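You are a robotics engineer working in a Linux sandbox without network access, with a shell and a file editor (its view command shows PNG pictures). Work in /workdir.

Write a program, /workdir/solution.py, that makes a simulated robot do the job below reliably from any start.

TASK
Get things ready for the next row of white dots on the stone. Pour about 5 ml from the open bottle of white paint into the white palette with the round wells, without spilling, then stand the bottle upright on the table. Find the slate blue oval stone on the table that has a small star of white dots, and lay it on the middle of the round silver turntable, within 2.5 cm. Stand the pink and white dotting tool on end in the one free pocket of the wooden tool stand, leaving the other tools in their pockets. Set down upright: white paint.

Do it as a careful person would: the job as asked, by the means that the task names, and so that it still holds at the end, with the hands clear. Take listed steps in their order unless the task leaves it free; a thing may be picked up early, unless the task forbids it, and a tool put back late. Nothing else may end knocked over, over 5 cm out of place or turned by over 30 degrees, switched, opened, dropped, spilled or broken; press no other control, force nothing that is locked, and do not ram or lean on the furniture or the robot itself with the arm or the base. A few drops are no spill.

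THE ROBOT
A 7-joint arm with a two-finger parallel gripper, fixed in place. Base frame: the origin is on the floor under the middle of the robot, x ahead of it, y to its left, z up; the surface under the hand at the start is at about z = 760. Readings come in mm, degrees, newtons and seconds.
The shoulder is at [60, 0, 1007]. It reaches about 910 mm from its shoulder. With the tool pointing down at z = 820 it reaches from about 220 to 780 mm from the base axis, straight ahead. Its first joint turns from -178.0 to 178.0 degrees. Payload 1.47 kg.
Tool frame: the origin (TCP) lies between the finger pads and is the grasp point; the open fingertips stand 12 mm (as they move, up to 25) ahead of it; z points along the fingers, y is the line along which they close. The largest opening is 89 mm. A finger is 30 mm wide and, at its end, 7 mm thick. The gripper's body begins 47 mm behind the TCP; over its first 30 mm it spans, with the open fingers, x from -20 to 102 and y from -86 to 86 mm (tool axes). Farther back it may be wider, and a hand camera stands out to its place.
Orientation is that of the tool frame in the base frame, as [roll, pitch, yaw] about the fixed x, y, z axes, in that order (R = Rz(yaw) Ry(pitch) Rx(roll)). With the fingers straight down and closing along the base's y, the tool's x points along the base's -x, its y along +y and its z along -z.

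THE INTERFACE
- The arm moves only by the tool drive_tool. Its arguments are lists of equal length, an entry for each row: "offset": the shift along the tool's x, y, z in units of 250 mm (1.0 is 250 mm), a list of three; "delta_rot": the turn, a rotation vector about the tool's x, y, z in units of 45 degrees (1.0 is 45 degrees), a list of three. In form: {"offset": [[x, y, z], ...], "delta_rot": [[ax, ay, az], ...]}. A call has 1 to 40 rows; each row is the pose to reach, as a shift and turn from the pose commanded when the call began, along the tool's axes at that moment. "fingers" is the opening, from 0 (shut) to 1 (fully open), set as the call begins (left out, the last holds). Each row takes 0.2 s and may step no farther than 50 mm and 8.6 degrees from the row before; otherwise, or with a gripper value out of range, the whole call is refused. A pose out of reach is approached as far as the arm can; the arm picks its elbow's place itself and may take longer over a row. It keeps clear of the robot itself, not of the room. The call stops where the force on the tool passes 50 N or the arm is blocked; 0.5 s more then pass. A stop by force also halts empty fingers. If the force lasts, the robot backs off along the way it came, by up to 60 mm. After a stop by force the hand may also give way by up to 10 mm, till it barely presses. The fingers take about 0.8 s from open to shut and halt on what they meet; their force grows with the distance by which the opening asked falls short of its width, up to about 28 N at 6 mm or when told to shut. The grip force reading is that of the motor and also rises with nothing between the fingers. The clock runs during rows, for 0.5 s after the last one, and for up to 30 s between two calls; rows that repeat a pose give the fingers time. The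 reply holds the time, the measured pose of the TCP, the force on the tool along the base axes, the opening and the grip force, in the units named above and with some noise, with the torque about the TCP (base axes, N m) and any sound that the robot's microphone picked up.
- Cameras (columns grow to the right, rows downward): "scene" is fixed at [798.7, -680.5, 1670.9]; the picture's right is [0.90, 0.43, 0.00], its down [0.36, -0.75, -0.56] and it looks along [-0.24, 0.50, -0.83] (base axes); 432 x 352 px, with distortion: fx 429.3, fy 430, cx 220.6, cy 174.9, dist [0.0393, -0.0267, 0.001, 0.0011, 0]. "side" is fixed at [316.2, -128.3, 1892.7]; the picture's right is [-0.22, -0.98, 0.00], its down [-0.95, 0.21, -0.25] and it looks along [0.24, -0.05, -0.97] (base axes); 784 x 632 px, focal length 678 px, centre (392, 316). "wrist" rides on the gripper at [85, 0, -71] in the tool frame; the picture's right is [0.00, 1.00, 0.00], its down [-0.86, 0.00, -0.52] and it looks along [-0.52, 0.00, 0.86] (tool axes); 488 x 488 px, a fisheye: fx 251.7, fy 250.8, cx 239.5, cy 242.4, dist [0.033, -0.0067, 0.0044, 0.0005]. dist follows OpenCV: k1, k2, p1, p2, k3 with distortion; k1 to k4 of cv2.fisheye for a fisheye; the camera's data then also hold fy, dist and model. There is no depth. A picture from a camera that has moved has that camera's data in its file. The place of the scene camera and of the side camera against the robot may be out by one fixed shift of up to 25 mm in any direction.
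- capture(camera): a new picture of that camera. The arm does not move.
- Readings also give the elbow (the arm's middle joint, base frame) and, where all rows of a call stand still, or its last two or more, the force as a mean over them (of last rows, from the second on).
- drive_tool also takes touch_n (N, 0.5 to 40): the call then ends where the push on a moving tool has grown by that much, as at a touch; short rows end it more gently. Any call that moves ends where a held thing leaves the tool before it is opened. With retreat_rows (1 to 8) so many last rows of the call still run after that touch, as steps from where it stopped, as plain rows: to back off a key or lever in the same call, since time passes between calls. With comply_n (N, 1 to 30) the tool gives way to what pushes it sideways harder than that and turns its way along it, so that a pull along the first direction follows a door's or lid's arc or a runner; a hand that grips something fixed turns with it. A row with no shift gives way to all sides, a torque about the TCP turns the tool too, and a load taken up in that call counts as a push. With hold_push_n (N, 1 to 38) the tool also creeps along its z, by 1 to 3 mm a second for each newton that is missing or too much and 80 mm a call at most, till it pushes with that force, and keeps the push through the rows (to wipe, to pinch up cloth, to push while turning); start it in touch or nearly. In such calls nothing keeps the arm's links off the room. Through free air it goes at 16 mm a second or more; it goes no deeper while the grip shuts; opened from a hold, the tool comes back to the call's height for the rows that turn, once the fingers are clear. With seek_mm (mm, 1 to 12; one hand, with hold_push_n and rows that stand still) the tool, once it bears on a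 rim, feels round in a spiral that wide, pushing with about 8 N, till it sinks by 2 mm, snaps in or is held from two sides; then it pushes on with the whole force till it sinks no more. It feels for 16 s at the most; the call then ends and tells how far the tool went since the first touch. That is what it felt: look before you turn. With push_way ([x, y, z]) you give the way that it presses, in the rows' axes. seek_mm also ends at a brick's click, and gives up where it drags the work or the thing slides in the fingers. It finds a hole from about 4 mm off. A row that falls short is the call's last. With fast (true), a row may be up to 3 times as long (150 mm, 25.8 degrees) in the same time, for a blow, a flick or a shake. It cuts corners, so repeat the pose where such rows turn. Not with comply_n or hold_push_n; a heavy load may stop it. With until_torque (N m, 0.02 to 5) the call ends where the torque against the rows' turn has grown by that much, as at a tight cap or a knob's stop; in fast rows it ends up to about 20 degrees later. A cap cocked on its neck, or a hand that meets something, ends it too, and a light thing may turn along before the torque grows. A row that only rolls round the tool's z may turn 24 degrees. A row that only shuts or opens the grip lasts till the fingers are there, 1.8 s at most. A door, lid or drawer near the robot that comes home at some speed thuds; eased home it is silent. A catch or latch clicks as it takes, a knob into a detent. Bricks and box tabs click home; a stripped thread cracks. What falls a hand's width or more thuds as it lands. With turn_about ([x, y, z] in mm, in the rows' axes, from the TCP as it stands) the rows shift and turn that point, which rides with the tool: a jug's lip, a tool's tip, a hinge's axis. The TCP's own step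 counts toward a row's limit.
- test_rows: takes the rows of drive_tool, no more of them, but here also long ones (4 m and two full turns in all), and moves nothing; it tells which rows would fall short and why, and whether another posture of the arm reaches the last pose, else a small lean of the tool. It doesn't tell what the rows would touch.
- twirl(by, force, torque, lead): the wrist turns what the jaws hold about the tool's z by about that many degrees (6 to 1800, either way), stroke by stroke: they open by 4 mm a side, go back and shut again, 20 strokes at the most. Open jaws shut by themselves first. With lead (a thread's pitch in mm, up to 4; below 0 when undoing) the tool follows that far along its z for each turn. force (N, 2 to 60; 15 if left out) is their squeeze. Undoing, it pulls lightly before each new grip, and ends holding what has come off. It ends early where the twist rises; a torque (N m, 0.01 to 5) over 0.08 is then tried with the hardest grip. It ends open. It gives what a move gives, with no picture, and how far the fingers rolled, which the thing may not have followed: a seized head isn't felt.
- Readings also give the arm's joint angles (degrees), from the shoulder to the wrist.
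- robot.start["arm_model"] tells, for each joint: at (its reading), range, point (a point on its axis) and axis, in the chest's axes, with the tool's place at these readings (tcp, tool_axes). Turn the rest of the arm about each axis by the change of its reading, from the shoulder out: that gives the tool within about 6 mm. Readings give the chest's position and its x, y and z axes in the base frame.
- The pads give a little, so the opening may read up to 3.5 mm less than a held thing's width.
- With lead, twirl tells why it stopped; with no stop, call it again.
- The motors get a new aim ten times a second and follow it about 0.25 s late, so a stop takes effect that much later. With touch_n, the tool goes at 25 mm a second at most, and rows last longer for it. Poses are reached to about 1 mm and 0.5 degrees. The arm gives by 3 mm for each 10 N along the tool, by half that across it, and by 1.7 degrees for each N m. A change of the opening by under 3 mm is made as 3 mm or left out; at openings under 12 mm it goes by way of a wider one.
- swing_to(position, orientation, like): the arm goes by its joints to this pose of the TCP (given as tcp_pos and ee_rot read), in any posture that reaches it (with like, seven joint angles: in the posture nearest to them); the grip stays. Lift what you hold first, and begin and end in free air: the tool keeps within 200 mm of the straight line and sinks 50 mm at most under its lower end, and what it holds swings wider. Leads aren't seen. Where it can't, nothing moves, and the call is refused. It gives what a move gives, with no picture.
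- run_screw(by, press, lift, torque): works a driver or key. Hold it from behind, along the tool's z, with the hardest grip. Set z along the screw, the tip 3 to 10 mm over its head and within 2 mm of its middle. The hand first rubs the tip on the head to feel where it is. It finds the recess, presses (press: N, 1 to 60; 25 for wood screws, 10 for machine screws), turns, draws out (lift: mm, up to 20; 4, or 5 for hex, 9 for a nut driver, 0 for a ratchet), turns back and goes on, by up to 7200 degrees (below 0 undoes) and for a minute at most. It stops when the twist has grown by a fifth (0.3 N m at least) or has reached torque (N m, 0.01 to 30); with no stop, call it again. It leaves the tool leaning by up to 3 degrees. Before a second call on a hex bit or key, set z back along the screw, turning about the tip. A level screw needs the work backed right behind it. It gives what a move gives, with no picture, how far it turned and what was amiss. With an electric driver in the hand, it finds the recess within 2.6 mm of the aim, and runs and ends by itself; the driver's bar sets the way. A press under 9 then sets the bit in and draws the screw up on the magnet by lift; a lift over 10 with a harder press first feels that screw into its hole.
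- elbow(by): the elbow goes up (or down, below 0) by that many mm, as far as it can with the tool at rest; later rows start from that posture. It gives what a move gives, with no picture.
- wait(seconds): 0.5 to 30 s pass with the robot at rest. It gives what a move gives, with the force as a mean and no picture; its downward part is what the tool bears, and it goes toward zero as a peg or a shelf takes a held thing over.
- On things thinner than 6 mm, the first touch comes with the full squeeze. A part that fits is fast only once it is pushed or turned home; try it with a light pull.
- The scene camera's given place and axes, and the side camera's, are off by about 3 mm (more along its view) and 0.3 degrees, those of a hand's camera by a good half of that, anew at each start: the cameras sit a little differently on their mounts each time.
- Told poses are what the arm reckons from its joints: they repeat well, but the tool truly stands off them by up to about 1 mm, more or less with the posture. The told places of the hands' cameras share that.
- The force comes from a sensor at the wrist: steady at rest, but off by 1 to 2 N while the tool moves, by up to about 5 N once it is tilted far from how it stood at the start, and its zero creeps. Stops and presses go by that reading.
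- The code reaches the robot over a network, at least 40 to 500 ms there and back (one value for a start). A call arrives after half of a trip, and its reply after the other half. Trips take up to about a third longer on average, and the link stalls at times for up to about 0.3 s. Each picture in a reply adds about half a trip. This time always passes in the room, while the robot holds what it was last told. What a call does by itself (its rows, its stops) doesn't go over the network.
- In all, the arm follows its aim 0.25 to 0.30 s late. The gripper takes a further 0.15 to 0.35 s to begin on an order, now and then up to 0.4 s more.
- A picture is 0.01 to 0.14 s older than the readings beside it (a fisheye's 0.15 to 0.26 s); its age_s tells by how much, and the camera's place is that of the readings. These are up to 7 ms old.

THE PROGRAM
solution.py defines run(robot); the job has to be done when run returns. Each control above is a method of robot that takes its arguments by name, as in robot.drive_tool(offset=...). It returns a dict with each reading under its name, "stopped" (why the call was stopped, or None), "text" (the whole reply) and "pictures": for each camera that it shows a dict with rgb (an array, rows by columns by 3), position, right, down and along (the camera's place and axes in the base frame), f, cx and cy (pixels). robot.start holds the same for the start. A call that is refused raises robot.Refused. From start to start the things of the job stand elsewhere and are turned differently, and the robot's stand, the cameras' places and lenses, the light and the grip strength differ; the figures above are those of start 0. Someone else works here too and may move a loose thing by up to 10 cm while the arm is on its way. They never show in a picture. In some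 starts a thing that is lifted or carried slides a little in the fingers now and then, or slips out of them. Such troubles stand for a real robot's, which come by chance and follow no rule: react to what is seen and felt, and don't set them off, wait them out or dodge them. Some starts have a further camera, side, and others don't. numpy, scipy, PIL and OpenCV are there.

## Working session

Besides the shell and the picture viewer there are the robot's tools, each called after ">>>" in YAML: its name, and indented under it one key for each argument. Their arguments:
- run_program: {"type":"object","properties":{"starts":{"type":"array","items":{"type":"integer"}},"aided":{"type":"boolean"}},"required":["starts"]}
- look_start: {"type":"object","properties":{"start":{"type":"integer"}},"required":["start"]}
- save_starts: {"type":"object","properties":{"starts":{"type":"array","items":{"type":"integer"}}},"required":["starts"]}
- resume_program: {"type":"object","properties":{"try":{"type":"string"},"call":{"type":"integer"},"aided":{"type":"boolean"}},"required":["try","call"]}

Start 0 reads:
clock: 0.0
tcp_pos: [393.3, -116.9, 1085.6]
ee_rot: [-180.0, 0.1, 180.0]
wrist_force: [0.0, 0.0, 0.0]
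moment: [0.0, 0.0, 0.0]
opening: 88.8
gripper_force: 0.1
joint angles: [-97.5, -49.4, 48.8, 118.2, 35.3, 97.6, 124.5]
elbow: [125.0, 193.1, 1224.1]
chest position: [0.1, -0.1, 1007.1]
chest axes: [[1.0, -0.0002, 0.0], [0.0002, 1.0, 0.0], [0.0, 0.0, 1.0]]
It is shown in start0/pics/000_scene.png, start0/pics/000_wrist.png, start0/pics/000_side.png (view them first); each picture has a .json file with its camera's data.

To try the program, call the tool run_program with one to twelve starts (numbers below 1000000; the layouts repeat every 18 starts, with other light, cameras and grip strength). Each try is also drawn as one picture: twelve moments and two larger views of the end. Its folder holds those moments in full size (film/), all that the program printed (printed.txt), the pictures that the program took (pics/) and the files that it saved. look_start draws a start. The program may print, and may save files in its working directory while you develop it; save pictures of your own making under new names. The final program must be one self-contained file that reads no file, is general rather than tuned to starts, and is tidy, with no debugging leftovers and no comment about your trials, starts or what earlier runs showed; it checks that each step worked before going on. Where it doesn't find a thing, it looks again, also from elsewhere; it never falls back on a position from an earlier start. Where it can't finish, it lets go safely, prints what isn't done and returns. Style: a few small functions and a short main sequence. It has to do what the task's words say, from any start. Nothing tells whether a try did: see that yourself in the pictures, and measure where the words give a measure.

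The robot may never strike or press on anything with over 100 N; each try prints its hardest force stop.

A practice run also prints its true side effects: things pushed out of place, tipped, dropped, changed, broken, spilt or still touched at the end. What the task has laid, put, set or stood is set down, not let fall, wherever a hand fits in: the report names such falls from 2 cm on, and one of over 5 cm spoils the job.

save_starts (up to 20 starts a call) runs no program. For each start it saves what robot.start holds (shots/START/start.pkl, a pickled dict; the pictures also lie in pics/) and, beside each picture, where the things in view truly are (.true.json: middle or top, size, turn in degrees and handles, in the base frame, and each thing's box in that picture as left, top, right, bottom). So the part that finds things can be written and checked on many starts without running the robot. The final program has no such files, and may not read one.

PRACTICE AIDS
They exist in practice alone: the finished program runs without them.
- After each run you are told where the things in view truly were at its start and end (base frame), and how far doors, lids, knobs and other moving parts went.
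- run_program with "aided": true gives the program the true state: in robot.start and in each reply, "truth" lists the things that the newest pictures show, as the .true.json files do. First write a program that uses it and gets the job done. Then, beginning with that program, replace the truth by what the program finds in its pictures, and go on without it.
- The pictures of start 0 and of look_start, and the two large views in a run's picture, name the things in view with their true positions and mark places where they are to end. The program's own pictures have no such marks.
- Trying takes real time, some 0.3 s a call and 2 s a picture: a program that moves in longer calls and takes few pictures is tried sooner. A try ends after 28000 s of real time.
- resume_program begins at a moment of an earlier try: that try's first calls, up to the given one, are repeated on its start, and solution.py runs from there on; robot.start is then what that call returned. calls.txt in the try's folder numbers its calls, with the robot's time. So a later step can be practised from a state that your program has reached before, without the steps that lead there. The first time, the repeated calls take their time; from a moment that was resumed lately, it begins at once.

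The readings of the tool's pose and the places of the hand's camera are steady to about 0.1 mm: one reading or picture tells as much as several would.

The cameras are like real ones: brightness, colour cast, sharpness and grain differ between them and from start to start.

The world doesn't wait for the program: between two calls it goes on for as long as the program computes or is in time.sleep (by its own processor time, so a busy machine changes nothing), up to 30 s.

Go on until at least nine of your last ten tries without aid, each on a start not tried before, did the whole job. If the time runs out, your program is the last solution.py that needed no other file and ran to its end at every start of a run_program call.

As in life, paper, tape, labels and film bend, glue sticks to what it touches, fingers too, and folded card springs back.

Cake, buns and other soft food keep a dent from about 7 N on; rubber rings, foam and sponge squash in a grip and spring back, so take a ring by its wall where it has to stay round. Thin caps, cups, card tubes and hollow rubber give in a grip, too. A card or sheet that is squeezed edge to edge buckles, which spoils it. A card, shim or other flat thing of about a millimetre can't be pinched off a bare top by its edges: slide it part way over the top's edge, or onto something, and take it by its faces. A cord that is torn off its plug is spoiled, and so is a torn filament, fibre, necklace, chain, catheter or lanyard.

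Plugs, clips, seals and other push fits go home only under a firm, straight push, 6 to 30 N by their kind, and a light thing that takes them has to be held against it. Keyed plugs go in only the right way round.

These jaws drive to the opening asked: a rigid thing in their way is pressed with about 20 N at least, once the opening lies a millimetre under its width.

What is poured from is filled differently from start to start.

```bash
cd /workdir; ls -laR . | head -50; cat start0/pics/*.json; nproc; free -g; python3 -V; python3 -c "import cv2, scipy, numpy; print(cv2.__version__, scipy.__version__, numpy.__version__)"
```

```text
.:
total 16
drwxr-xr-x  4 agent agent 4096 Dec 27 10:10 .
drwxr-xr-x 22 root  root  4096 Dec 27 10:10 ..
drwxr-xr-x  2 agent agent 4096 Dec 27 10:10 pics
drwxr-xr-x  3 agent agent 4096 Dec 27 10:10 start0

./pics:
total 8
drwxr-xr-x 2 agent agent 4096 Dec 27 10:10 .
drwxr-xr-x 4 agent agent 4096 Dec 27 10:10 ..

./start0:
total 12
drwxr-xr-x 3 agent agent 4096 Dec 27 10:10 .
drwxr-xr-x 4 agent agent 4096 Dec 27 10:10 ..
drwxr-xr-x 2 agent agent 4096 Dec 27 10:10 pics

./start0/pics:
total 1344
drwxr-xr-x 2 agent agent   4096 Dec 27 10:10 .
drwxr-xr-x 3 agent agent   4096 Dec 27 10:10 ..
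-rw-r--r-- 1 agent agent    271 Jan  1  1970 000_scene.json
-rw-r--r-- 1 agent agent 251030 Jan  1  1970 000_scene.png
-rw-r--r-- 1 agent agent    197 Jan  1  1970 000_side.json
-rw-r--r-- 1 agent agent 769236 Jan  1  1970 000_side.png
-rw-r--r-- 1 agent agent    271 Jan  1  1970 000_wrist.json
-rw-r--r-- 1 agent agent 331444 Jan  1  1970 000_wrist.png
{"position": [798.7, -680.5, 1670.9], "right": [0.901, 0.4337, 0.0], "down": [0.3593, -0.7463, -0.5603], "along": [-0.243, 0.5048, -0.8283], "f": 429.3, "cx": 220.6, "cy": 174.9, "fy": 430.0, "dist": [0.0393, -0.0267, 0.001, 0.0011, 0], "model": "radial", "age_s": 0.131}{"position": [316.2, -128.3, 1892.7], "right": [-0.2208, -0.9753, 0.0], "down": [-0.9452, 0.214, -0.2464], "along": [0.2403, -0.0544, -0.9692], "f": 678.5, "cx": 392.0, "cy": 316.0, "age_s": 0.117}{"position": [307.7, -117.9, 1155.4], "right": [0.0007, 1.0, -0.0012], "down": [0.8555, -0.0001, 0.5179], "along": [0.5179, -0.0015, -0.8555], "f": 251.7, "cx": 239.5, "cy": 242.4, "fy": 250.8, "dist": [0.033, -0.0067, 0.0044, 0.0005], "model": "fisheye", "age_s": 0.169}2
               total        used        free      shared  buff/cache   available
Mem:               3           0           3           0           0           3
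Swap:              0           0           0
Python 3.13.15
4.12.0 1.16.1 2.3.5
```

View /workdir/start0/pics/000_scene.png

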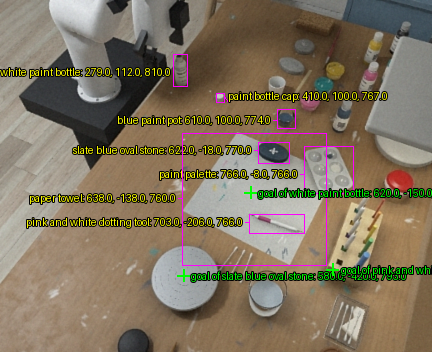

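View /workdir/start0/pics/000_wrist.png

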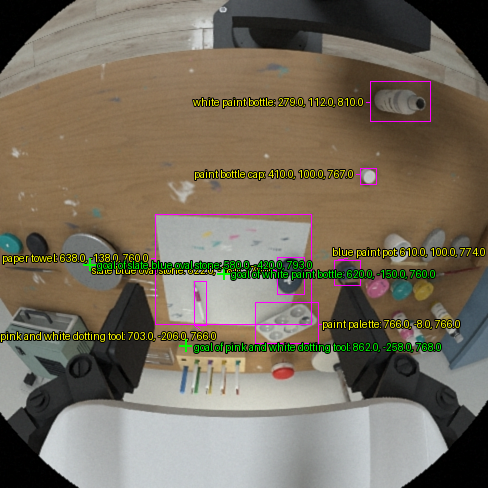

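View /workdir/start0/pics/000_side.png

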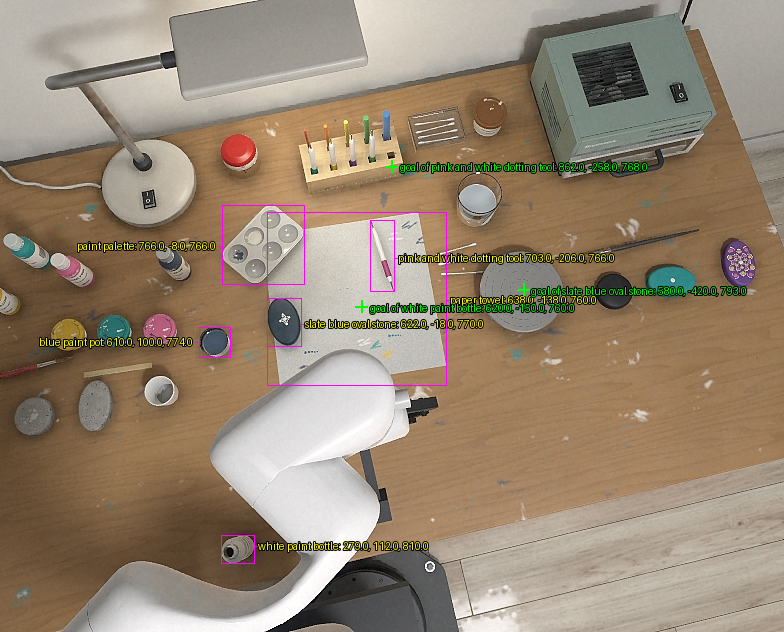

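>>> save_starts:
  starts: [0,1,2,3,4,5,6,7,8,9,10,11,12,13,14,15,16,17]

```text
shots/0: start.pkl, pics/000_scene.true.json, pics/000_wrist.true.json, pics/000_side.true.json
shots/1: start.pkl, pics/000_scene.true.json, pics/000_wrist.true.json, pics/000_side.true.json
shots/2: start.pkl, pics/000_scene.true.json, pics/000_wrist.true.json, pics/000_side.true.json
shots/3: start.pkl, pics/000_scene.true.json, pics/000_wrist.true.json, pics/000_side.true.json
shots/4: start.pkl, pics/000_scene.true.json, pics/000_wrist.true.json, pics/000_side.true.json
shots/5: start.pkl, pics/000_scene.true.json, pics/000_wrist.true.json, pics/000_side.true.json
shots/6: start.pkl, pics/000_scene.true.json, pics/000_wrist.true.json, pics/000_side.true.json
shots/7: start.pkl, pics/000_scene.true.json, pics/000_wrist.true.json, pics/000_side.true.json
shots/8: start.pkl, pics/000_scene.true.json, pics/000_wrist.true.json, pics/000_side.true.json
shots/9: start.pkl, pics/000_scene.true.json, pics/000_wrist.true.json, pics/000_side.true.json
shots/10: start.pkl, pics/000_scene.true.json, pics/000_wrist.true.json, pics/000_side.true.json
shots/11: start.pkl, pics/000_scene.true.json, pics/000_wrist.true.json, pics/000_side.true.json
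shots/12: start.pkl, pics/000_scene.true.json, pics/000_wrist.true.json, pics/000_side.true.json
shots/13: start.pkl, pics/000_scene.true.json, pics/000_wrist.true.json, pics/000_side.true.json
shots/14: start.pkl, pics/000_scene.true.json, pics/000_wrist.true.json, pics/000_side.true.json
shots/15: start.pkl, pics/000_scene.true.json, pics/000_wrist.true.json, pics/000_side.true.json
shots/16: start.pkl, pics/000_scene.true.json, pics/000_wrist.true.json, pics/000_side.true.json
shots/17: start.pkl, pics/000_scene.true.json, pics/000_wrist.true.json, pics/000_side.true.json
```

```bash
cd /workdir; ls shots/*/pics | head -40; cat shots/0/pics/000_side.true.json; echo; cat shots/0/pics/000_wrist.true.json; python3 -c "
import pickle
s=pickle.load(open('shots/0/start.pkl','rb'))
for k,v in s.items():
    if k=='pictures':
        for c,p in v.items(): print(c,{a:(b.shape if hasattr(b,'shape') else b) for a,b in p.items()})
    else: print(k,v)
"
```

```text
shots/0/pics:
000_scene.json
000_scene.png
000_scene.true.json
000_side.json
000_side.png
000_side.true.json
000_wrist.json
000_wrist.png
000_wrist.true.json

shots/1/pics:
000_scene.json
000_scene.png
000_scene.true.json
000_side.json
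000_side.png
000_side.true.json
000_wrist.json
000_wrist.png
000_wrist.true.json

shots/10/pics:
000_scene.json
000_scene.png
000_scene.true.json
000_side.json
000_side.png
000_side.true.json
000_wrist.json
000_wrist.png
000_wrist.true.json

shots/11/pics:
000_scene.json
000_scene.png
000_scene.true.json
000_side.json
000_side.png
000_side.true.json
{"time_s": 0.0, "things": [{"name": "white paint bottle", "centre": [279.0, 112.0, 810.0], "size": [34.0, 34.0, 100.0], "yaw": 57.0, "tilt": 0, "foot_top_z": [760.0, 860.0], "box": [221, 535, 254, 563]}, {"name": "paint palette", "centre": [766.0, -8.0, 766.0], "size": [91.0, 133.0, 12.0], "yaw": 37.0, "tilt": 1, "foot_top_z": [760.0, 773.0], "box": [222, 205, 304, 284]}, {"name": "craft table", "top": [620.0, -150.0, 760.0], "size": [1460.0, 760.0], "yaw": -90.0}, {"name": "slate blue oval stone", "centre": [622.0, -18.0, 770.0], "size": [53.0, 83.0, 18.0], "yaw": -87.0, "tilt": 0, "foot_top_z": [761.0, 779.0], "box": [267, 298, 301, 346]}, {"name": "turntable top", "top": [580.0, -420.0, 793.0], "size": [120.0, 120.0], "yaw": -90.0}, {"name": "pink and white dotting tool", "centre": [703.0, -206.0, 766.0], "size": [136.0, 10.0, 10.0], "yaw": 4.0, "tilt": 11, "foot_top_z": [759.0, 772.0], "box": [370, 220, 394, 291]}, {"name": "free tool stand pocket", "top": [862.0, -258.0, 768.0], "size": [13.0, 13.0], "yaw": -90.0}, {"name": "paint bottle cap", "centre": [410.0, 100.0, 767.0], "size": [23.0, 23.0, 15.0], "yaw": -90.0, "tilt": 0, "foot_top_z": [760.0, 775.0]}, {"name": "paper towel", "centre": [638.0, -138.0, 760.0], "corners": [[786.0, -7.0, 760.0], [507.0, 10.0, 760.0], [489.0, -269.0, 760.0], [769.0, -287.0, 760.0]], "top_z": 760.0, "own_corners": [[507.0, 10.0, 760.0], [489.0, -269.0, 760.0], [769.0, -287.0, 760.0], [786.0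, -7.0, 760.0]], "lies_open": 1.0, "box": [267, 212, 446, 385]}, {"name": "blue paint pot", "centre": [610.0, 100.0, 774.0], "size": [48.0, 47.0, 28.0], "yaw": -90.0, "tilt": 0, "foot_top_z": [760.0, 788.0], "box": [199, 327, 230, 357]}]}
{"time_s": 0.0, "things": [{"name": "white paint bottle", "centre": [279.0, 112.0, 810.0], "size": [34.0, 34.0, 100.0], "yaw": 57.0, "tilt": 0, "foot_top_z": [760.0, 860.0], "box": [370, 81, 430, 121]}, {"name": "paint palette", "centre": [766.0, -8.0, 766.0], "size": [91.0, 133.0, 12.0], "yaw": 37.0, "tilt": 1, "foot_top_z": [760.0, 773.0], "box": [255, 302, 318, 343]}, {"name": "craft table", "top": [620.0, -150.0, 760.0], "size": [1460.0, 760.0], "yaw": -90.0}, {"name": "slate blue oval stone", "centre": [622.0, -18.0, 770.0], "size": [53.0, 83.0, 18.0], "yaw": -87.0, "tilt": 0, "foot_top_z": [761.0, 779.0], "box": [277, 257, 304, 294]}, {"name": "turntable top", "top": [580.0, -420.0, 793.0], "size": [120.0, 120.0], "yaw": -90.0}, {"name": "pink and white dotting tool", "centre": [703.0, -206.0, 766.0], "size": [136.0, 10.0, 10.0], "yaw": 4.0, "tilt": 11, "foot_top_z": [759.0, 772.0], "box": [194, 281, 206, 325]}, {"name": "free tool stand pocket", "top": [862.0, -258.0, 768.0], "size": [13.0, 13.0], "yaw": -90.0}, {"name": "paint bottle cap", "centre": [410.0, 100.0, 767.0], "size": [23.0, 23.0, 15.0], "yaw": -90.0, "tilt": 0, "foot_top_z": [760.0, 775.0], "box": [360, 168, 376, 184]}, {"name": "paper towel", "centre": [638.0, -138.0, 760.0], "corners": [[786.0, -7.0, 760.0], [507.0, 10.0, 760.0], [489.0, -269.0, 760.0], [769.0, -287.0, 760.0]], "top_z": 760.0, "own_corners": [[507.0, 10.0, 760.0], [489.0, -269.0, 760.0], [769.0, -287.0, 760.0], [786.0, -7.0, 760.0]], "lies_open": 1.0, "box": [155, 214, 311, 324]}, {"name": "blue paint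 pot", "centre": [610.0, 100.0, 774.0], "size": [48.0, 47.0, 28.0], "yaw": -90.0, "tilt": 0, "foot_top_z": [760.0, 788.0], "box": [334, 260, 360, 285]}]}stopped None
text clock: 0.0
tcp_pos: [393.3, -116.9, 1085.6]
ee_rot: [-180.0, 0.1, 180.0]
wrist_force: [0.0, 0.0, 0.0]
moment: [0.0, 0.0, 0.0]
opening: 88.8
gripper_force: 0.1
joint angles: [-97.5, -49.4, 48.8, 118.2, 35.3, 97.6, 124.5]
elbow: [125.0, 193.1, 1224.1]
chest position: [0.1, -0.1, 1007.1]
chest axes: [[1.0, -0.0002, 0.0], [0.0002, 1.0, 0.0], [0.0, 0.0, 1.0]]
clock 0.0
tcp_pos [393.3, -116.9, 1085.6]
ee_rot [-180.0, 0.1, 180.0]
wrist_force [0.0, 0.0, 0.0]
moment [0.0, 0.0, 0.0]
opening 88.8
gripper_force 0.1
joint angles [-97.5, -49.4, 48.8, 118.2, 35.3, 97.6, 124.5]
elbow [125.0, 193.1, 1224.1]
chest position [0.1, -0.1, 1007.1]
chest axes [[1.0, -0.0002, 0.0], [0.0002, 1.0, 0.0], [0.0, 0.0, 1.0]]
scene {'position': (3,), 'right': (3,), 'down': (3,), 'along': (3,), 'f': 429.3, 'cx': 220.6, 'cy': 174.9, 'fy': 430.0, 'dist': (5,), 'model': 'radial', 'age_s': 0.131, 'rgb': (352, 432, 3)}
wrist {'position': (3,), 'right': (3,), 'down': (3,), 'along': (3,), 'f': 251.7, 'cx': 239.5, 'cy': 242.4, 'fy': 250.8, 'dist': (4,), 'model': 'fisheye', 'age_s': 0.169, 'rgb': (488, 488, 3)}
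side {'position': (3,), 'right': (3,), 'down': (3,), 'along': (3,), 'f': 678.5, 'cx': 392.0, 'cy': 316.0, 'age_s': 0.117, 'rgb': (632, 784, 3)}
arm_model {'at': [-97.5, -49.4, 48.84, 118.22, 35.3, 97.56, 124.52], 'range': [[-175.0, 175.0], [-116.0, 118.0], [-175.0, 175.0], [-3.0, 181.0], [-175.0, 175.0], [-95.0, 178.0], [-175.0, 175.0]], 'point': [[60.0, 0.0, 0.0], [60.0, 0.0, 0.0], [89.1, 220.5, 190.7], [125.3, 193.1, 216.9], [349.7, -54.4, 325.1], [349.7, -54.4, 325.1], [392.9, -117.0, 228.2]], 'axis': [[0.0, 0.0, 1.0], [0.9914, -0.1306, 0.0], [0.0992, 0.7527, 0.6508], [0.7166, 0.3998, -0.5716], [0.5615, -0.8168, 0.1326], [0.8239, 0.5667, 0.0015], [0.0019, 0.0, -1.0]], 'slides': [False, False, False, False, False, False, False], 'tcp': [393.2, -117.1, 78.4], 'tool_axes': [[-1.0, 0.0, -0.0019], [0.0, 1.0, -0.0001], [0.0019, 0.0, -1.0]]}
```

```bash
cd /workdir; python3 -c "
import pickle,json,glob
for i in range(18):
    s=pickle.load(open(f'shots/{i}/start.pkl','rb'))
    print('==',i,s['tcp_pos'],s['ee_rot'],s['chest position'],s['joint angles'],list(s['pictures']), [ (p['rgb'].shape,p['f']) for p in s['pictures'].values()])
    print('   scene',s['pictures']['scene']['position'], 'side', s['pictures'].get('side',{}).get('position'))
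    seen={}
    for f in glob.glob(f'shots/{i}/pics/*.true.json'):
        for t in json.load(open(f))['things']: seen[t['name']]=t
    for n,t in sorted(seen.items()): print('   ',n,t.get('centre',t.get('top')),t.get('size'),t.get('yaw'),t.get('tilt'))
"
```

```text
== 0 [393.3, -116.9, 1085.6] [-180.0, 0.1, 180.0] [0.1, -0.1, 1007.1] [-97.5, -49.4, 48.8, 118.2, 35.3, 97.6, 124.5] ['scene', 'wrist', 'side'] [((352, 432, 3), 429.3), ((488, 488, 3), 251.7), ((632, 784, 3), 678.5)]
   scene [ 798.7 -680.5 1670.9] side [ 316.2 -128.3 1892.7]
    blue paint pot [610.0, 100.0, 774.0] [48.0, 47.0, 28.0] -90.0 0
    craft table [620.0, -150.0, 760.0] [1460.0, 760.0] -90.0 None
    free tool stand pocket [862.0, -258.0, 768.0] [13.0, 13.0] -90.0 None
    paint bottle cap [410.0, 100.0, 767.0] [23.0, 23.0, 15.0] -90.0 0
    paint palette [766.0, -8.0, 766.0] [91.0, 133.0, 12.0] 37.0 1
    paper towel [638.0, -138.0, 760.0] None None None
    pink and white dotting tool [703.0, -206.0, 766.0] [136.0, 10.0, 10.0] 4.0 11
    slate blue oval stone [622.0, -18.0, 770.0] [53.0, 83.0, 18.0] -87.0 0
    turntable top [580.0, -420.0, 793.0] [120.0, 120.0] -90.0 None
    white paint bottle [279.0, 112.0, 810.0] [34.0, 34.0, 100.0] 57.0 0
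== 1 [475.0, -208.7, 1032.6] [-180.0, 0.0, -180.0] [-0.2, 0.1, 1006.9] [-27.0, -2.8, 0.3, 109.3, 0.0, 73.5, 153.3] ['scene', 'wrist', 'side'] [((352, 432, 3), 375.1), ((488, 488, 3), 251.7), ((632, 784, 3), 522.7)]
   scene [ 300.3  647.5 1450.7] side [ 211.7   85.9 1712.8]
    black round stone [600.0, -330.0, 770.0] [62.0, 62.0, 20.0] -82.0 0
    cotton swab [735.0, -85.0, 762.0] [75.0, 5.0, 5.0] -86.0 9
    craft table [670.0, 100.0, 760.0] [1460.0, 760.0] -90.0 None
    free tool stand pocket [912.0, -8.0, 768.0] [13.0, 13.0] -90.0 None
    paint palette [799.0, 203.0, 767.0] [91.0, 133.0, 12.0] -121.0 0
    painting turntable [630.0, -170.0, 770.0] [112.0, 112.0, 20.0] -90.0 0
    pink and white dotting tool [753.0, 44.0, 766.0] [136.0, 10.0, 10.0] 4.0 11
    rinsing water cup [800.0, -135.0, 798.0] [76.0, 74.0, 75.0] -90.0 0
    slate blue oval stone [568.0, 198.0, 770.0] [53.0, 83.0, 18.0] -87.0 0
    teal oval stone [595.0, -430.0, 769.0] [53.0, 83.0, 18.0] -10.0 0
    turntable plate [630.0, -170.0, 788.0] None None None
    turntable top [630.0, -170.0, 793.0] [120.0, 120.0] -90.0 None
    varnish brush [675.0, -400.0, 765.0] [225.0, 9.0, 10.0] 91.0 0
    white paint bottle [426.0, 222.0, 810.0] [34.0, 34.0, 100.0] 106.0 0
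== 2 [300.5, -292.7, 1062.6] [-180.0, 0.0, -180.0] [0.0, 0.0, 1007.0] [-49.9, -19.5, -0.5, 120.8, -0.2, 78.7, 129.6] ['scene', 'wrist', 'side'] [((352, 432, 3), 465.4), ((488, 488, 3), 251.7), ((632, 784, 3), 679.9)]
   scene [ 596.8 -867.3 1484.3] side [ 359.6  153.  1831.5]
    black round stone [550.0, -480.0, 770.0] [62.0, 62.0, 20.0] -82.0 0
    craft table [620.0, -50.0, 760.0] [1460.0, 760.0] -90.0 None
    free tool stand pocket [862.0, -158.0, 768.0] [13.0, 13.0] -90.0 None
    paint palette [711.0, 56.0, 767.0] [91.0, 133.0, 12.0] -167.0 0
    painting turntable [580.0, -320.0, 770.0] [112.0, 112.0, 20.0] -90.0 0
    pink and white dotting tool [703.0, -106.0, 766.0] [136.0, 10.0, 10.0] 4.0 11
    slate blue oval stone [511.0, -38.0, 770.0] [53.0, 83.0, 18.0] -87.0 0
    turntable plate [580.0, -320.0, 788.0] None None None
    turntable top [580.0, -320.0, 793.0] [120.0, 120.0] -90.0 None
    white paint bottle [261.0, 107.0, 810.0] [34.0, 34.0, 100.0] 114.0 0
== 3 [424.9, 283.7, 1003.1] [-179.9, -0.2, -180.0] [0.1, -0.1, 1006.8] [37.6, -2.5, 0.2, 113.8, 0.1, 68.9, -142.2] ['scene', 'wrist', 'side'] [((352, 432, 3), 357.5), ((488, 488, 3), 251.7), ((632, 784, 3), 612.3)]
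   scene [ 255.5 -601.6 1377.5] side [ 326.8   40.  1818.6]
    blue paint pot [610.0, 450.0, 774.0] [48.0, 47.0, 28.0] -90.0 0
    cotton swab [663.0, 15.0, 762.0] [75.0, 5.0, 5.0] -93.0 9
    craft table [620.0, 200.0, 760.0] [1460.0, 760.0] -90.0 None
    free tool stand pocket [862.0, 92.0, 768.0] [13.0, 13.0] -90.0 None
    paint bottle cap [750.0, 490.0, 856.0] [23.0, 23.0, 15.0] -105.0 0
    paint palette [731.0, 325.0, 767.0] [91.0, 133.0, 12.0] -131.0 0
    paper towel [638.0, 212.0, 760.0] None None None
    pink and white dotting tool [703.0, 144.0, 766.0] [136.0, 10.0, 10.0] 4.0 11
    pink paint pot [650.0, 535.0, 773.0] [46.0, 46.0, 25.0] -90.0 0
    pink pot lid [650.0, 535.0, 784.0] [54.0, 54.0, 10.0] -90.0 0
    slate blue oval stone [530.0, 88.0, 770.0] [53.0, 83.0, 18.0] -87.0 0
    small mixing cup [545.0, 545.0, 780.0] [48.0, 47.0, 40.0] -90.0 0
    turntable top [580.0, -70.0, 793.0] [120.0, 120.0] -90.0 None
    white paint bottle [285.0, 415.0, 810.0] [34.0, 34.0, 100.0] -149.0 0
== 4 [378.5, 266.0, 1065.2] [-180.0, 0.0, -180.0] [0.1, -0.0, 1007.0] [43.4, -12.5, -3.1, 114.0, -0.7, 78.5, -139.5] ['scene', 'wrist', 'side'] [((352, 432, 3), 471.5), ((488, 488, 3), 251.7), ((632, 784, 3), 477.7)]
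   scene [  15.9 -649.5 1489.4] side [ 192.3  104.2 1812.5]
    bare oval cement stone [550.0, 410.0, 769.0] [53.0, 83.0, 18.0] -102.0 0
    blue paint pot [610.0, 200.0, 774.0] [48.0, 47.0, 28.0] -90.0 0
    craft table [620.0, -50.0, 760.0] [1460.0, 760.0] -90.0 None
    free tool stand pocket [862.0, -158.0, 768.0] [13.0, 13.0] -90.0 None
    left table drawer [419.0, 330.0, 659.0] None None None
    paint bottle cap [410.0, 200.0, 767.0] [23.0, 23.0, 15.0] -90.0 0
    paint palette [725.0, 61.0, 767.0] [91.0, 133.0, 12.0] 84.0 0
    pink and white dotting tool [703.0, -106.0, 766.0] [136.0, 10.0, 10.0] 4.0 11
    pink paint pot [650.0, 285.0, 773.0] [46.0, 46.0, 25.0] -90.0 0
    pink pot lid [650.0, 285.0, 784.0] [54.0, 54.0, 10.0] -90.0 0
    slate blue oval stone [531.0, -38.0, 770.0] [53.0, 83.0, 18.0] -87.0 0
    small mixing cup [545.0, 295.0, 780.0] [48.0, 47.0, 40.0] -90.0 0
    teal pot lid [665.0, 360.0, 784.0] [54.0, 54.0, 10.0] -90.0 0
    turntable top [580.0, -320.0, 793.0] [120.0, 120.0] -90.0 None
    white paint bottle [335.0, 228.0, 810.0] [34.0, 34.0, 100.0] -78.0 0
    wooden stirring stick [603.0, 370.0, 761.0] [114.0, 10.0, 2.0] -94.0 0
== 5 [402.4, -145.2, 1078.9] [180.0, -0.1, -180.0] [-0.3, -0.0, 1006.9] [-97.8, -42.3, 51.2, 116.9, 31.7, 92.4, 126.2] ['scene', 'wrist', 'side'] [((352, 432, 3), 381.2), ((488, 488, 3), 251.7), ((632, 784, 3), 521.1)]
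   scene [ 933.2 -388.1 1485.6] side [ 765.8  113.1 1770.2]
    black round stone [600.0, -230.0, 770.0] [62.0, 62.0, 20.0] -82.0 0
    craft table [670.0, 200.0, 760.0] [1460.0, 760.0] -90.0 None
    free tool stand pocket [912.0, 92.0, 768.0] [13.0, 13.0] -90.0 None
    paint palette [563.0, 359.0, 766.0] [91.0, 133.0, 12.0] -176.0 1
    pink and white dotting tool [753.0, 144.0, 766.0] [136.0, 10.0, 10.0] 4.0 11
    slate blue oval stone [710.0, 342.0, 770.0] [53.0, 83.0, 18.0] -87.0 0
    teal oval stone [595.0, -330.0, 769.0] [53.0, 83.0, 18.0] -10.0 0
    turntable plate [630.0, -70.0, 788.0] None None None
    turntable top [630.0, -70.0, 793.0] [120.0, 120.0] -90.0 None
    varnish brush [675.0, -300.0, 765.0] [225.0, 9.0, 10.0] 91.0 0
    white paint bottle [368.0, 210.0, 810.0] [34.0, 34.0, 100.0] 5.0 0
== 6 [390.8, 30.6, 1071.5] [180.0, 0.0, 180.0] [0.0, -0.0, 1007.1] [75.0, -48.8, -44.7, 124.2, -32.1, 94.1, -140.7] ['scene', 'wrist', 'side'] [((352, 432, 3), 325.9), ((488, 488, 3), 251.7), ((632, 784, 3), 571.2)]
   scene [ 226.7  765.8 1404.5] side [ 506.   134.1 1833.5]
    cotton swab [685.0, -85.0, 762.0] [75.0, 5.0, 5.0] -86.0 9
    craft table [620.0, 100.0, 760.0] [1460.0, 760.0] -90.0 None
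    free tool stand pocket [862.0, -8.0, 768.0] [13.0, 13.0] -90.0 None
    paint bottle cap [410.0, 350.0, 767.0] [23.0, 23.0, 15.0] -90.0 0
    paint palette [752.0, 202.0, 767.0] [91.0, 133.0, 12.0] -69.0 0
    painting turntable [580.0, -170.0, 770.0] [112.0, 112.0, 20.0] -90.0 0
    paper towel [638.0, 112.0, 760.0] None None None
    pink and white dotting tool [703.0, 44.0, 766.0] [136.0, 10.0, 10.0] 4.0 11
    slate blue oval stone [517.0, 194.0, 770.0] [53.0, 83.0, 18.0] -87.0 0
    turntable plate [580.0, -170.0, 788.0] None None None
    turntable top [580.0, -170.0, 793.0] [120.0, 120.0] -90.0 None
    white paint bottle [238.0, 85.0, 810.0] [34.0, 34.0, 100.0] 101.0 0
== 7 [461.1, -69.6, 1009.5] [180.0, 0.0, -180.0] [-0.2, 0.1, 1007.0] [74.8, -45.2, -63.9, 121.0, -39.8, 84.5, -155.8] ['scene', 'wrist', 'side'] [((352, 432, 3), 379.2), ((488, 488, 3), 251.7), ((632, 784, 3), 591.1)]
   scene [ 716.7 -482.7 1492. ] side [ 627.7  102.8 1749. ]
    black round stone [550.0, -280.0, 770.0] [62.0, 62.0, 20.0] -82.0 0
    cotton swab [685.0, -35.0, 762.0] [75.0, 5.0, 5.0] -86.0 9
    craft table [620.0, 150.0, 760.0] [1460.0, 760.0] -90.0 None
    free tool stand pocket [862.0, 42.0, 768.0] [13.0, 13.0] -90.0 None
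    paint palette [618.0, 272.0, 767.0] [91.0, 133.0, 12.0] 49.0 0
    paper towel [638.0, 162.0, 760.0] None None None
    pink and white dotting tool [703.0, 94.0, 766.0] [136.0, 10.0, 10.0] 4.0 11
    rinsing water cup [750.0, -85.0, 798.0] [76.0, 74.0, 75.0] -90.0 0
    slate blue oval stone [766.0, 263.0, 770.0] [53.0, 83.0, 18.0] -87.0 0
    teal oval stone [545.0, -380.0, 769.0] [53.0, 83.0, 18.0] -10.0 0
    turntable plate [580.0, -120.0, 788.0] None None None
    turntable top [580.0, -120.0, 793.0] [120.0, 120.0] -90.0 None
    varnish brush [625.0, -350.0, 765.0] [225.0, 9.0, 10.0] 91.0 0
    white paint bottle [434.0, 166.0, 810.0] [34.0, 34.0, 100.0] 71.0 0
== 8 [272.0, 320.4, 1082.2] [-180.0, 0.0, 179.9] [0.0, 0.0, 1007.0] [56.0, -18.2, 0.5, 116.5, 0.1, 81.7, -123.5] ['scene', 'wrist', 'side'] [((352, 432, 3), 407.0), ((488, 488, 3), 251.7), ((632, 784, 3), 591.0)]
   scene [ 391.2 -621.2 1349.6] side [ 819.8  -11.6 1718.3]
    craft table [620.0, 150.0, 760.0] [1460.0, 760.0] -90.0 None
    free tool stand pocket [862.0, 42.0, 768.0] [13.0, 13.0] -90.0 None
    paint bottle cap [410.0, 400.0, 767.0] [23.0, 23.0, 15.0] -90.0 0
    paint palette [724.0, 189.0, 767.0] [91.0, 133.0, 12.0] 112.0 0
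    pink and white dotting tool [703.0, 94.0, 766.0] [136.0, 10.0, 10.0] 4.0 11
    slate blue oval stone [527.0, 163.0, 770.0] [53.0, 83.0, 18.0] -87.0 0
    small mixing cup [545.0, 495.0, 780.0] [48.0, 47.0, 40.0] -90.0 0
    turntable top [580.0, -120.0, 793.0] [120.0, 120.0] -90.0 None
    white paint bottle [431.0, 351.0, 810.0] [34.0, 34.0, 100.0] -100.0 0
== 9 [278.7, 343.4, 1047.6] [180.0, 0.0, 180.0] [0.0, -0.2, 1006.7] [57.4, -14.0, 0.1, 118.3, 0.0, 75.7, -122.5] ['scene', 'wrist', 'side'] [((352, 432, 3), 358.8), ((488, 488, 3), 251.7), ((632, 784, 3), 868.2)]
   scene [ 847.4 -281.3 1529.7] side [ 258.4  192.  2087.3]
    craft table [620.0, 250.0, 760.0] [1460.0, 760.0] -90.0 None
    free tool stand pocket [862.0, 142.0, 768.0] [13.0, 13.0] -90.0 None
    paint bottle cap [410.0, 500.0, 767.0] [23.0, 23.0, 15.0] -90.0 0
    paint palette [542.0, 266.0, 767.0] [91.0, 133.0, 12.0] -103.0 0
    pink and white dotting tool [703.0, 194.0, 766.0] [136.0, 10.0, 10.0] 4.0 11
    slate blue oval stone [521.0, 402.0, 769.0] [53.0, 83.0, 18.0] -87.0 0
    turntable top [580.0, -20.0, 793.0] [120.0, 120.0] -90.0 None
    white paint bottle [461.0, 548.0, 810.0] [34.0, 34.0, 100.0] 165.0 0
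== 10 [439.8, -40.0, 1061.0] [-180.0, 0.1, 180.0] [0.0, 0.2, 1007.0] [75.3, -46.9, -55.3, 117.8, -36.9, 92.7, -151.4] ['scene', 'wrist', 'side'] [((352, 432, 3), 352.9), ((488, 488, 3), 251.7), ((632, 784, 3), 517.8)]
   scene [ 373.3  906.  1335.8] side [ 165.3  219.  1711.6]
    black round stone [550.0, -180.0, 770.0] [62.0, 62.0, 20.0] -82.0 0
    cotton swab [685.0, 65.0, 762.0] [75.0, 5.0, 5.0] -86.0 9
    craft table [620.0, 250.0, 760.0] [1460.0, 760.0] -90.0 None
    free tool stand pocket [862.0, 142.0, 768.0] [13.0, 13.0] -90.0 None
    paint palette [553.0, 381.0, 767.0] [91.0, 133.0, 12.0] 21.0 0
    painting turntable [580.0, -20.0, 770.0] [112.0, 112.0, 20.0] -90.0 0
    pink and white dotting tool [703.0, 194.0, 766.0] [136.0, 10.0, 10.0] 4.0 11
    rinsing water cup [750.0, 15.0, 798.0] [76.0, 74.0, 75.0] -90.0 0
    slate blue oval stone [553.0, 149.0, 770.0] [53.0, 83.0, 18.0] -87.0 0
    teal oval stone [545.0, -280.0, 769.0] [53.0, 83.0, 18.0] -10.0 0
    turntable plate [580.0, -20.0, 788.0] None None None
    turntable top [580.0, -20.0, 793.0] [120.0, 120.0] -90.0 None
    varnish brush [625.0, -250.0, 765.0] [225.0, 9.0, 10.0] 91.0 0
    white paint bottle [362.0, 393.0, 810.0] [34.0, 34.0, 100.0] -125.0 0
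== 11 [286.9, 369.0, 1026.2] [-180.0, 0.0, -180.0] [0.2, -0.0, 1007.1] [58.3, -8.7, 0.2, 116.6, 0.0, 72.1, -121.6] ['scene', 'wrist', 'side'] [((352, 432, 3), 471.5), ((488, 488, 3), 251.7), ((632, 784, 3), 640.0)]
   scene [  98.4 -664.9 1686.4] side [ 278.1  -83.1 1688.7]
    blue paint pot [610.0, 450.0, 774.0] [48.0, 47.0, 28.0] -90.0 0
    craft table [620.0, 200.0, 760.0] [1460.0, 760.0] -90.0 None
    free tool stand pocket [862.0, 92.0, 768.0] [13.0, 13.0] -90.0 None
    left table drawer [419.0, 580.0, 659.0] None None None
    paint bottle cap [410.0, 450.0, 767.0] [23.0, 23.0, 15.0] -90.0 0
    paint palette [576.0, 287.0, 767.0] [91.0, 133.0, 12.0] -101.0 0
    pink and white dotting tool [703.0, 144.0, 766.0] [136.0, 10.0, 10.0] 4.0 11
    slate blue oval stone [780.0, 261.0, 769.0] [53.0, 83.0, 18.0] -87.0 1
    small mixing cup [545.0, 545.0, 780.0] [48.0, 47.0, 40.0] -90.0 0
    turntable top [580.0, -70.0, 793.0] [120.0, 120.0] -90.0 None
    white paint bottle [428.0, 313.0, 810.0] [34.0, 34.0, 100.0] -76.0 0
== 12 [399.7, -188.7, 1067.2] [180.0, 0.0, 180.0] [0.1, 0.0, 1007.0] [-38.8, -17.7, 8.3, 118.3, 2.6, 79.3, 148.6] ['scene', 'wrist', 'side'] [((352, 432, 3), 466.3), ((488, 488, 3), 251.7), ((632, 784, 3), 645.5)]
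   scene [-161.4  493.9 1914.9] side [ 575.2 -243.3 1753.4]
    black round stone [550.0, -280.0, 770.0] [62.0, 62.0, 20.0] -82.0 0
    cotton swab [685.0, -35.0, 762.0] [75.0, 5.0, 5.0] -86.0 9
    craft table [620.0, 150.0, 760.0] [1460.0, 760.0] -90.0 None
    free tool stand pocket [862.0, 42.0, 768.0] [13.0, 13.0] -90.0 None
    paint palette [670.0, 258.0, 767.0] [91.0, 133.0, 12.0] -58.0 0
    pink and white dotting tool [703.0, 94.0, 766.0] [136.0, 10.0, 10.0] 4.0 11
    slate blue oval stone [511.0, 77.0, 770.0] [53.0, 83.0, 18.0] -87.0 0
    teal oval stone [545.0, -380.0, 769.0] [53.0, 83.0, 18.0] -10.0 0
    turntable plate [580.0, -120.0, 788.0] None None None
    turntable top [580.0, -120.0, 793.0] [120.0, 120.0] -90.0 None
    varnish brush [625.0, -350.0, 765.0] [225.0, 9.0, 10.0] 91.0 0
    white paint bottle [292.0, 279.0, 810.0] [34.0, 34.0, 100.0] 158.0 0
== 13 [390.6, 247.6, 1076.6] [180.0, 0.0, 179.9] [-0.0, -0.0, 1006.9] [44.0, -12.8, -6.3, 112.4, -1.4, 80.4, -141.8] ['scene', 'wrist', 'side'] [((352, 432, 3), 396.5), ((488, 488, 3), 251.7), ((632, 784, 3), 724.6)]
   scene [ 863.  -356.6 1552.4] side [ 333.5   49.7 1817.9]
    blue paint pot [610.0, 450.0, 774.0] [48.0, 47.0, 28.0] -90.0 0
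    craft table [620.0, 200.0, 760.0] [1460.0, 760.0] -90.0 None
    free tool stand pocket [862.0, 92.0, 768.0] [13.0, 13.0] -90.0 None
    paint bottle cap [410.0, 450.0, 767.0] [23.0, 23.0, 15.0] -90.0 0
    paint palette [620.0, 328.0, 767.0] [91.0, 133.0, 12.0] -61.0 0
    paper towel [638.0, 212.0, 760.0] None None None
    pink and white dotting tool [703.0, 144.0, 766.0] [136.0, 10.0, 10.0] 4.0 11
    slate blue oval stone [528.0, 116.0, 770.0] [53.0, 83.0, 18.0] -87.0 0
    small mixing cup [545.0, 545.0, 780.0] [48.0, 47.0, 40.0] -90.0 0
    turntable top [580.0, -70.0, 793.0] [120.0, 120.0] -90.0 None
    white paint bottle [266.0, 280.0, 810.0] [34.0, 34.0, 100.0] -39.0 0
== 14 [367.1, -15.8, 1091.9] [180.0, -0.1, -180.0] [-0.0, 0.2, 1007.1] [73.4, -57.1, -41.9, 123.0, -35.1, 103.2, -141.8] ['scene', 'wrist', 'side'] [((352, 432, 3), 425.5), ((488, 488, 3), 251.7), ((632, 784, 3), 529.6)]
   scene [ 453.7 -425.5 1593.2] side [ 809.   136.3 1791.4]
    craft table [670.0, 200.0, 760.0] [1460.0, 760.0] -90.0 None
    free tool stand pocket [912.0, 92.0, 768.0] [13.0, 13.0] -90.0 None
    paint palette [579.0, 312.0, 767.0] [91.0, 133.0, 12.0] -29.0 0
    pink and white dotting tool [753.0, 144.0, 766.0] [136.0, 10.0, 10.0] 4.0 11
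    slate blue oval stone [727.0, 267.0, 770.0] [53.0, 83.0, 18.0] -87.0 0
    turntable plate [630.0, -70.0, 788.0] None None None
    turntable top [630.0, -70.0, 793.0] [120.0, 120.0] -90.0 None
    white paint bottle [360.0, 503.0, 810.0] [34.0, 34.0, 100.0] -47.0 0
== 15 [384.0, 371.2, 1093.7] [-180.0, 0.0, -180.0] [0.1, -0.1, 1007.0] [48.7, 3.1, 0.2, 92.5, 0.0, 84.4, -131.0] ['scene', 'wrist', 'side'] [((352, 432, 3), 400.1), ((488, 488, 3), 251.7), ((632, 784, 3), 587.2)]
   scene [ 335.7  839.6 1433.5] side [ 379.8  358.9 1767.7]
    bare oval cement stone [550.0, 610.0, 769.0] [53.0, 83.0, 18.0] -102.0 0
    blue paint pot [610.0, 400.0, 774.0] [48.0, 47.0, 28.0] -90.0 0
    craft table [620.0, 150.0, 760.0] [1460.0, 760.0] -90.0 None
    free tool stand pocket [862.0, 42.0, 768.0] [13.0, 13.0] -90.0 None
    paint bottle cap [750.0, 440.0, 856.0] [23.0, 23.0, 15.0] -105.0 0
    paint palette [777.0, 274.0, 767.0] [91.0, 133.0, 12.0] -97.0 0
    pink and white dotting tool [703.0, 94.0, 766.0] [136.0, 10.0, 10.0] 4.0 11
    pink paint pot [650.0, 485.0, 773.0] [46.0, 46.0, 25.0] -90.0 0
    pink pot lid [650.0, 485.0, 784.0] [54.0, 54.0, 10.0] -90.0 0
    slate blue oval stone [571.0, 194.0, 770.0] [53.0, 83.0, 18.0] -87.0 0
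    small mixing cup [545.0, 495.0, 780.0] [48.0, 47.0, 40.0] -90.0 0
    turntable top [580.0, -120.0, 793.0] [120.0, 120.0] -90.0 None
    white paint bottle [432.0, 476.0, 810.0] [34.0, 34.0, 100.0] -111.0 0
    wooden stirring stick [603.0, 570.0, 761.0] [114.0, 10.0, 2.0] -94.0 0
== 16 [407.1, 345.4, 1062.2] [-180.0, 0.0, -180.0] [0.1, -0.0, 1007.0] [43.3, 2.0, 1.6, 99.0, -0.1, 79.0, -135.1] ['scene', 'wrist', 'side'] [((352, 432, 3), 356.3), ((488, 488, 3), 251.7), ((632, 784, 3), 738.7)]
   scene [ 249.  -639.1 1451. ] side [ 617.1   28.  1843.1]
    bare oval cement stone [600.0, 560.0, 769.0] [53.0, 83.0, 18.0] -102.0 0
    blue paint pot [660.0, 350.0, 774.0] [48.0, 47.0, 28.0] -90.0 0
    craft table [670.0, 100.0, 760.0] [1460.0, 760.0] -90.0 None
    free tool stand pocket [912.0, -8.0, 768.0] [13.0, 13.0] -90.0 None
    paint bottle cap [800.0, 390.0, 856.0] [23.0, 23.0, 15.0] -105.0 0
    paint palette [745.0, 231.0, 767.0] [91.0, 133.0, 12.0] -165.0 0
    pink and white dotting tool [753.0, 44.0, 766.0] [136.0, 10.0, 10.0] 4.0 11
    pink paint pot [700.0, 435.0, 773.0] [46.0, 46.0, 25.0] -90.0 0
    pink pot lid [700.0, 435.0, 784.0] [54.0, 54.0, 10.0] -90.0 0
    slate blue oval stone [608.0, 191.0, 770.0] [53.0, 83.0, 18.0] -87.0 0
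    small mixing cup [595.0, 445.0, 780.0] [48.0, 47.0, 40.0] -90.0 0
    teal pot lid [715.0, 510.0, 784.0] [54.0, 54.0, 10.0] -90.0 0
    turntable top [630.0, -170.0, 793.0] [120.0, 120.0] -90.0 None
    white paint bottle [346.0, 342.0, 810.0] [34.0, 34.0, 100.0] -4.0 0
    wooden stirring stick [653.0, 520.0, 761.0] [114.0, 10.0, 2.0] -94.0 0
== 17 [411.5, -204.3, 1026.6] [179.8, -0.1, 179.8] [-0.2, -0.0, 1007.0] [-42.2, -14.0, 10.7, 121.4, 2.8, 72.5, 147.6] ['scene', 'wrist', 'side'] [((352, 432, 3), 408.0), ((488, 488, 3), 251.7), ((632, 784, 3), 430.9)]
   scene [-191.8  590.1 1419.3] side [ 376.6  144.7 1876. ]
    black round stone [550.0, -330.0, 770.0] [62.0, 62.0, 20.0] -82.0 0
    cotton swab [685.0, -85.0, 762.0] [75.0, 5.0, 5.0] -86.0 9
    craft table [620.0, 100.0, 760.0] [1460.0, 760.0] -90.0 None
    free tool stand pocket [862.0, -8.0, 768.0] [13.0, 13.0] -90.0 None
    paint palette [760.0, 172.0, 767.0] [91.0, 133.0, 12.0] 161.0 0
    painting turntable [580.0, -170.0, 770.0] [112.0, 112.0, 20.0] -90.0 0
    pink and white dotting tool [703.0, 44.0, 766.0] [136.0, 10.0, 10.0] 4.0 11
    right table drawer [419.0, -280.0, 659.0] None None None
    slate blue oval stone [742.0, -11.0, 770.0] [53.0, 83.0, 18.0] -87.0 0
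    teal oval stone [545.0, -430.0, 769.0] [53.0, 83.0, 18.0] -10.0 0
    turntable plate [580.0, -170.0, 788.0] None None None
    turntable top [580.0, -170.0, 793.0] [120.0, 120.0] -90.0 None
    varnish brush [625.0, -400.0, 765.0] [225.0, 9.0, 10.0] 91.0 0
    white paint bottle [279.0, 410.0, 810.0] [34.0, 34.0, 100.0] -54.0 0
```

```bash
cd /workdir; mkdir -p v; python3 -c "
from PIL import Image
for c,n,s in (('side',3,.8),('scene',4,1.1),('wrist',4,1)):
  for b in range(0,18,n*2 if c=='side' else 12):
    ims=[Image.open(f'shots/{i}/pics/000_{c}.png') for i in range(b,min(18,b+(n*2 if c=='side' else 12)))]
    w=max(i.width for i in ims);h=max(i.height for i in ims)
    M=Image.new('RGB',(w*n,h*((len(ims)+n-1)//n)))
    for k,i in enumerate(ims): M.paste(i,(w*(k%n),h*(k//n)))
    M.save(f'v/{c}_{b}.png')
"; ls v
```

```text
scene_0.png
scene_12.png
side_0.png
side_12.png
side_6.png
wrist_0.png
wrist_12.png
```

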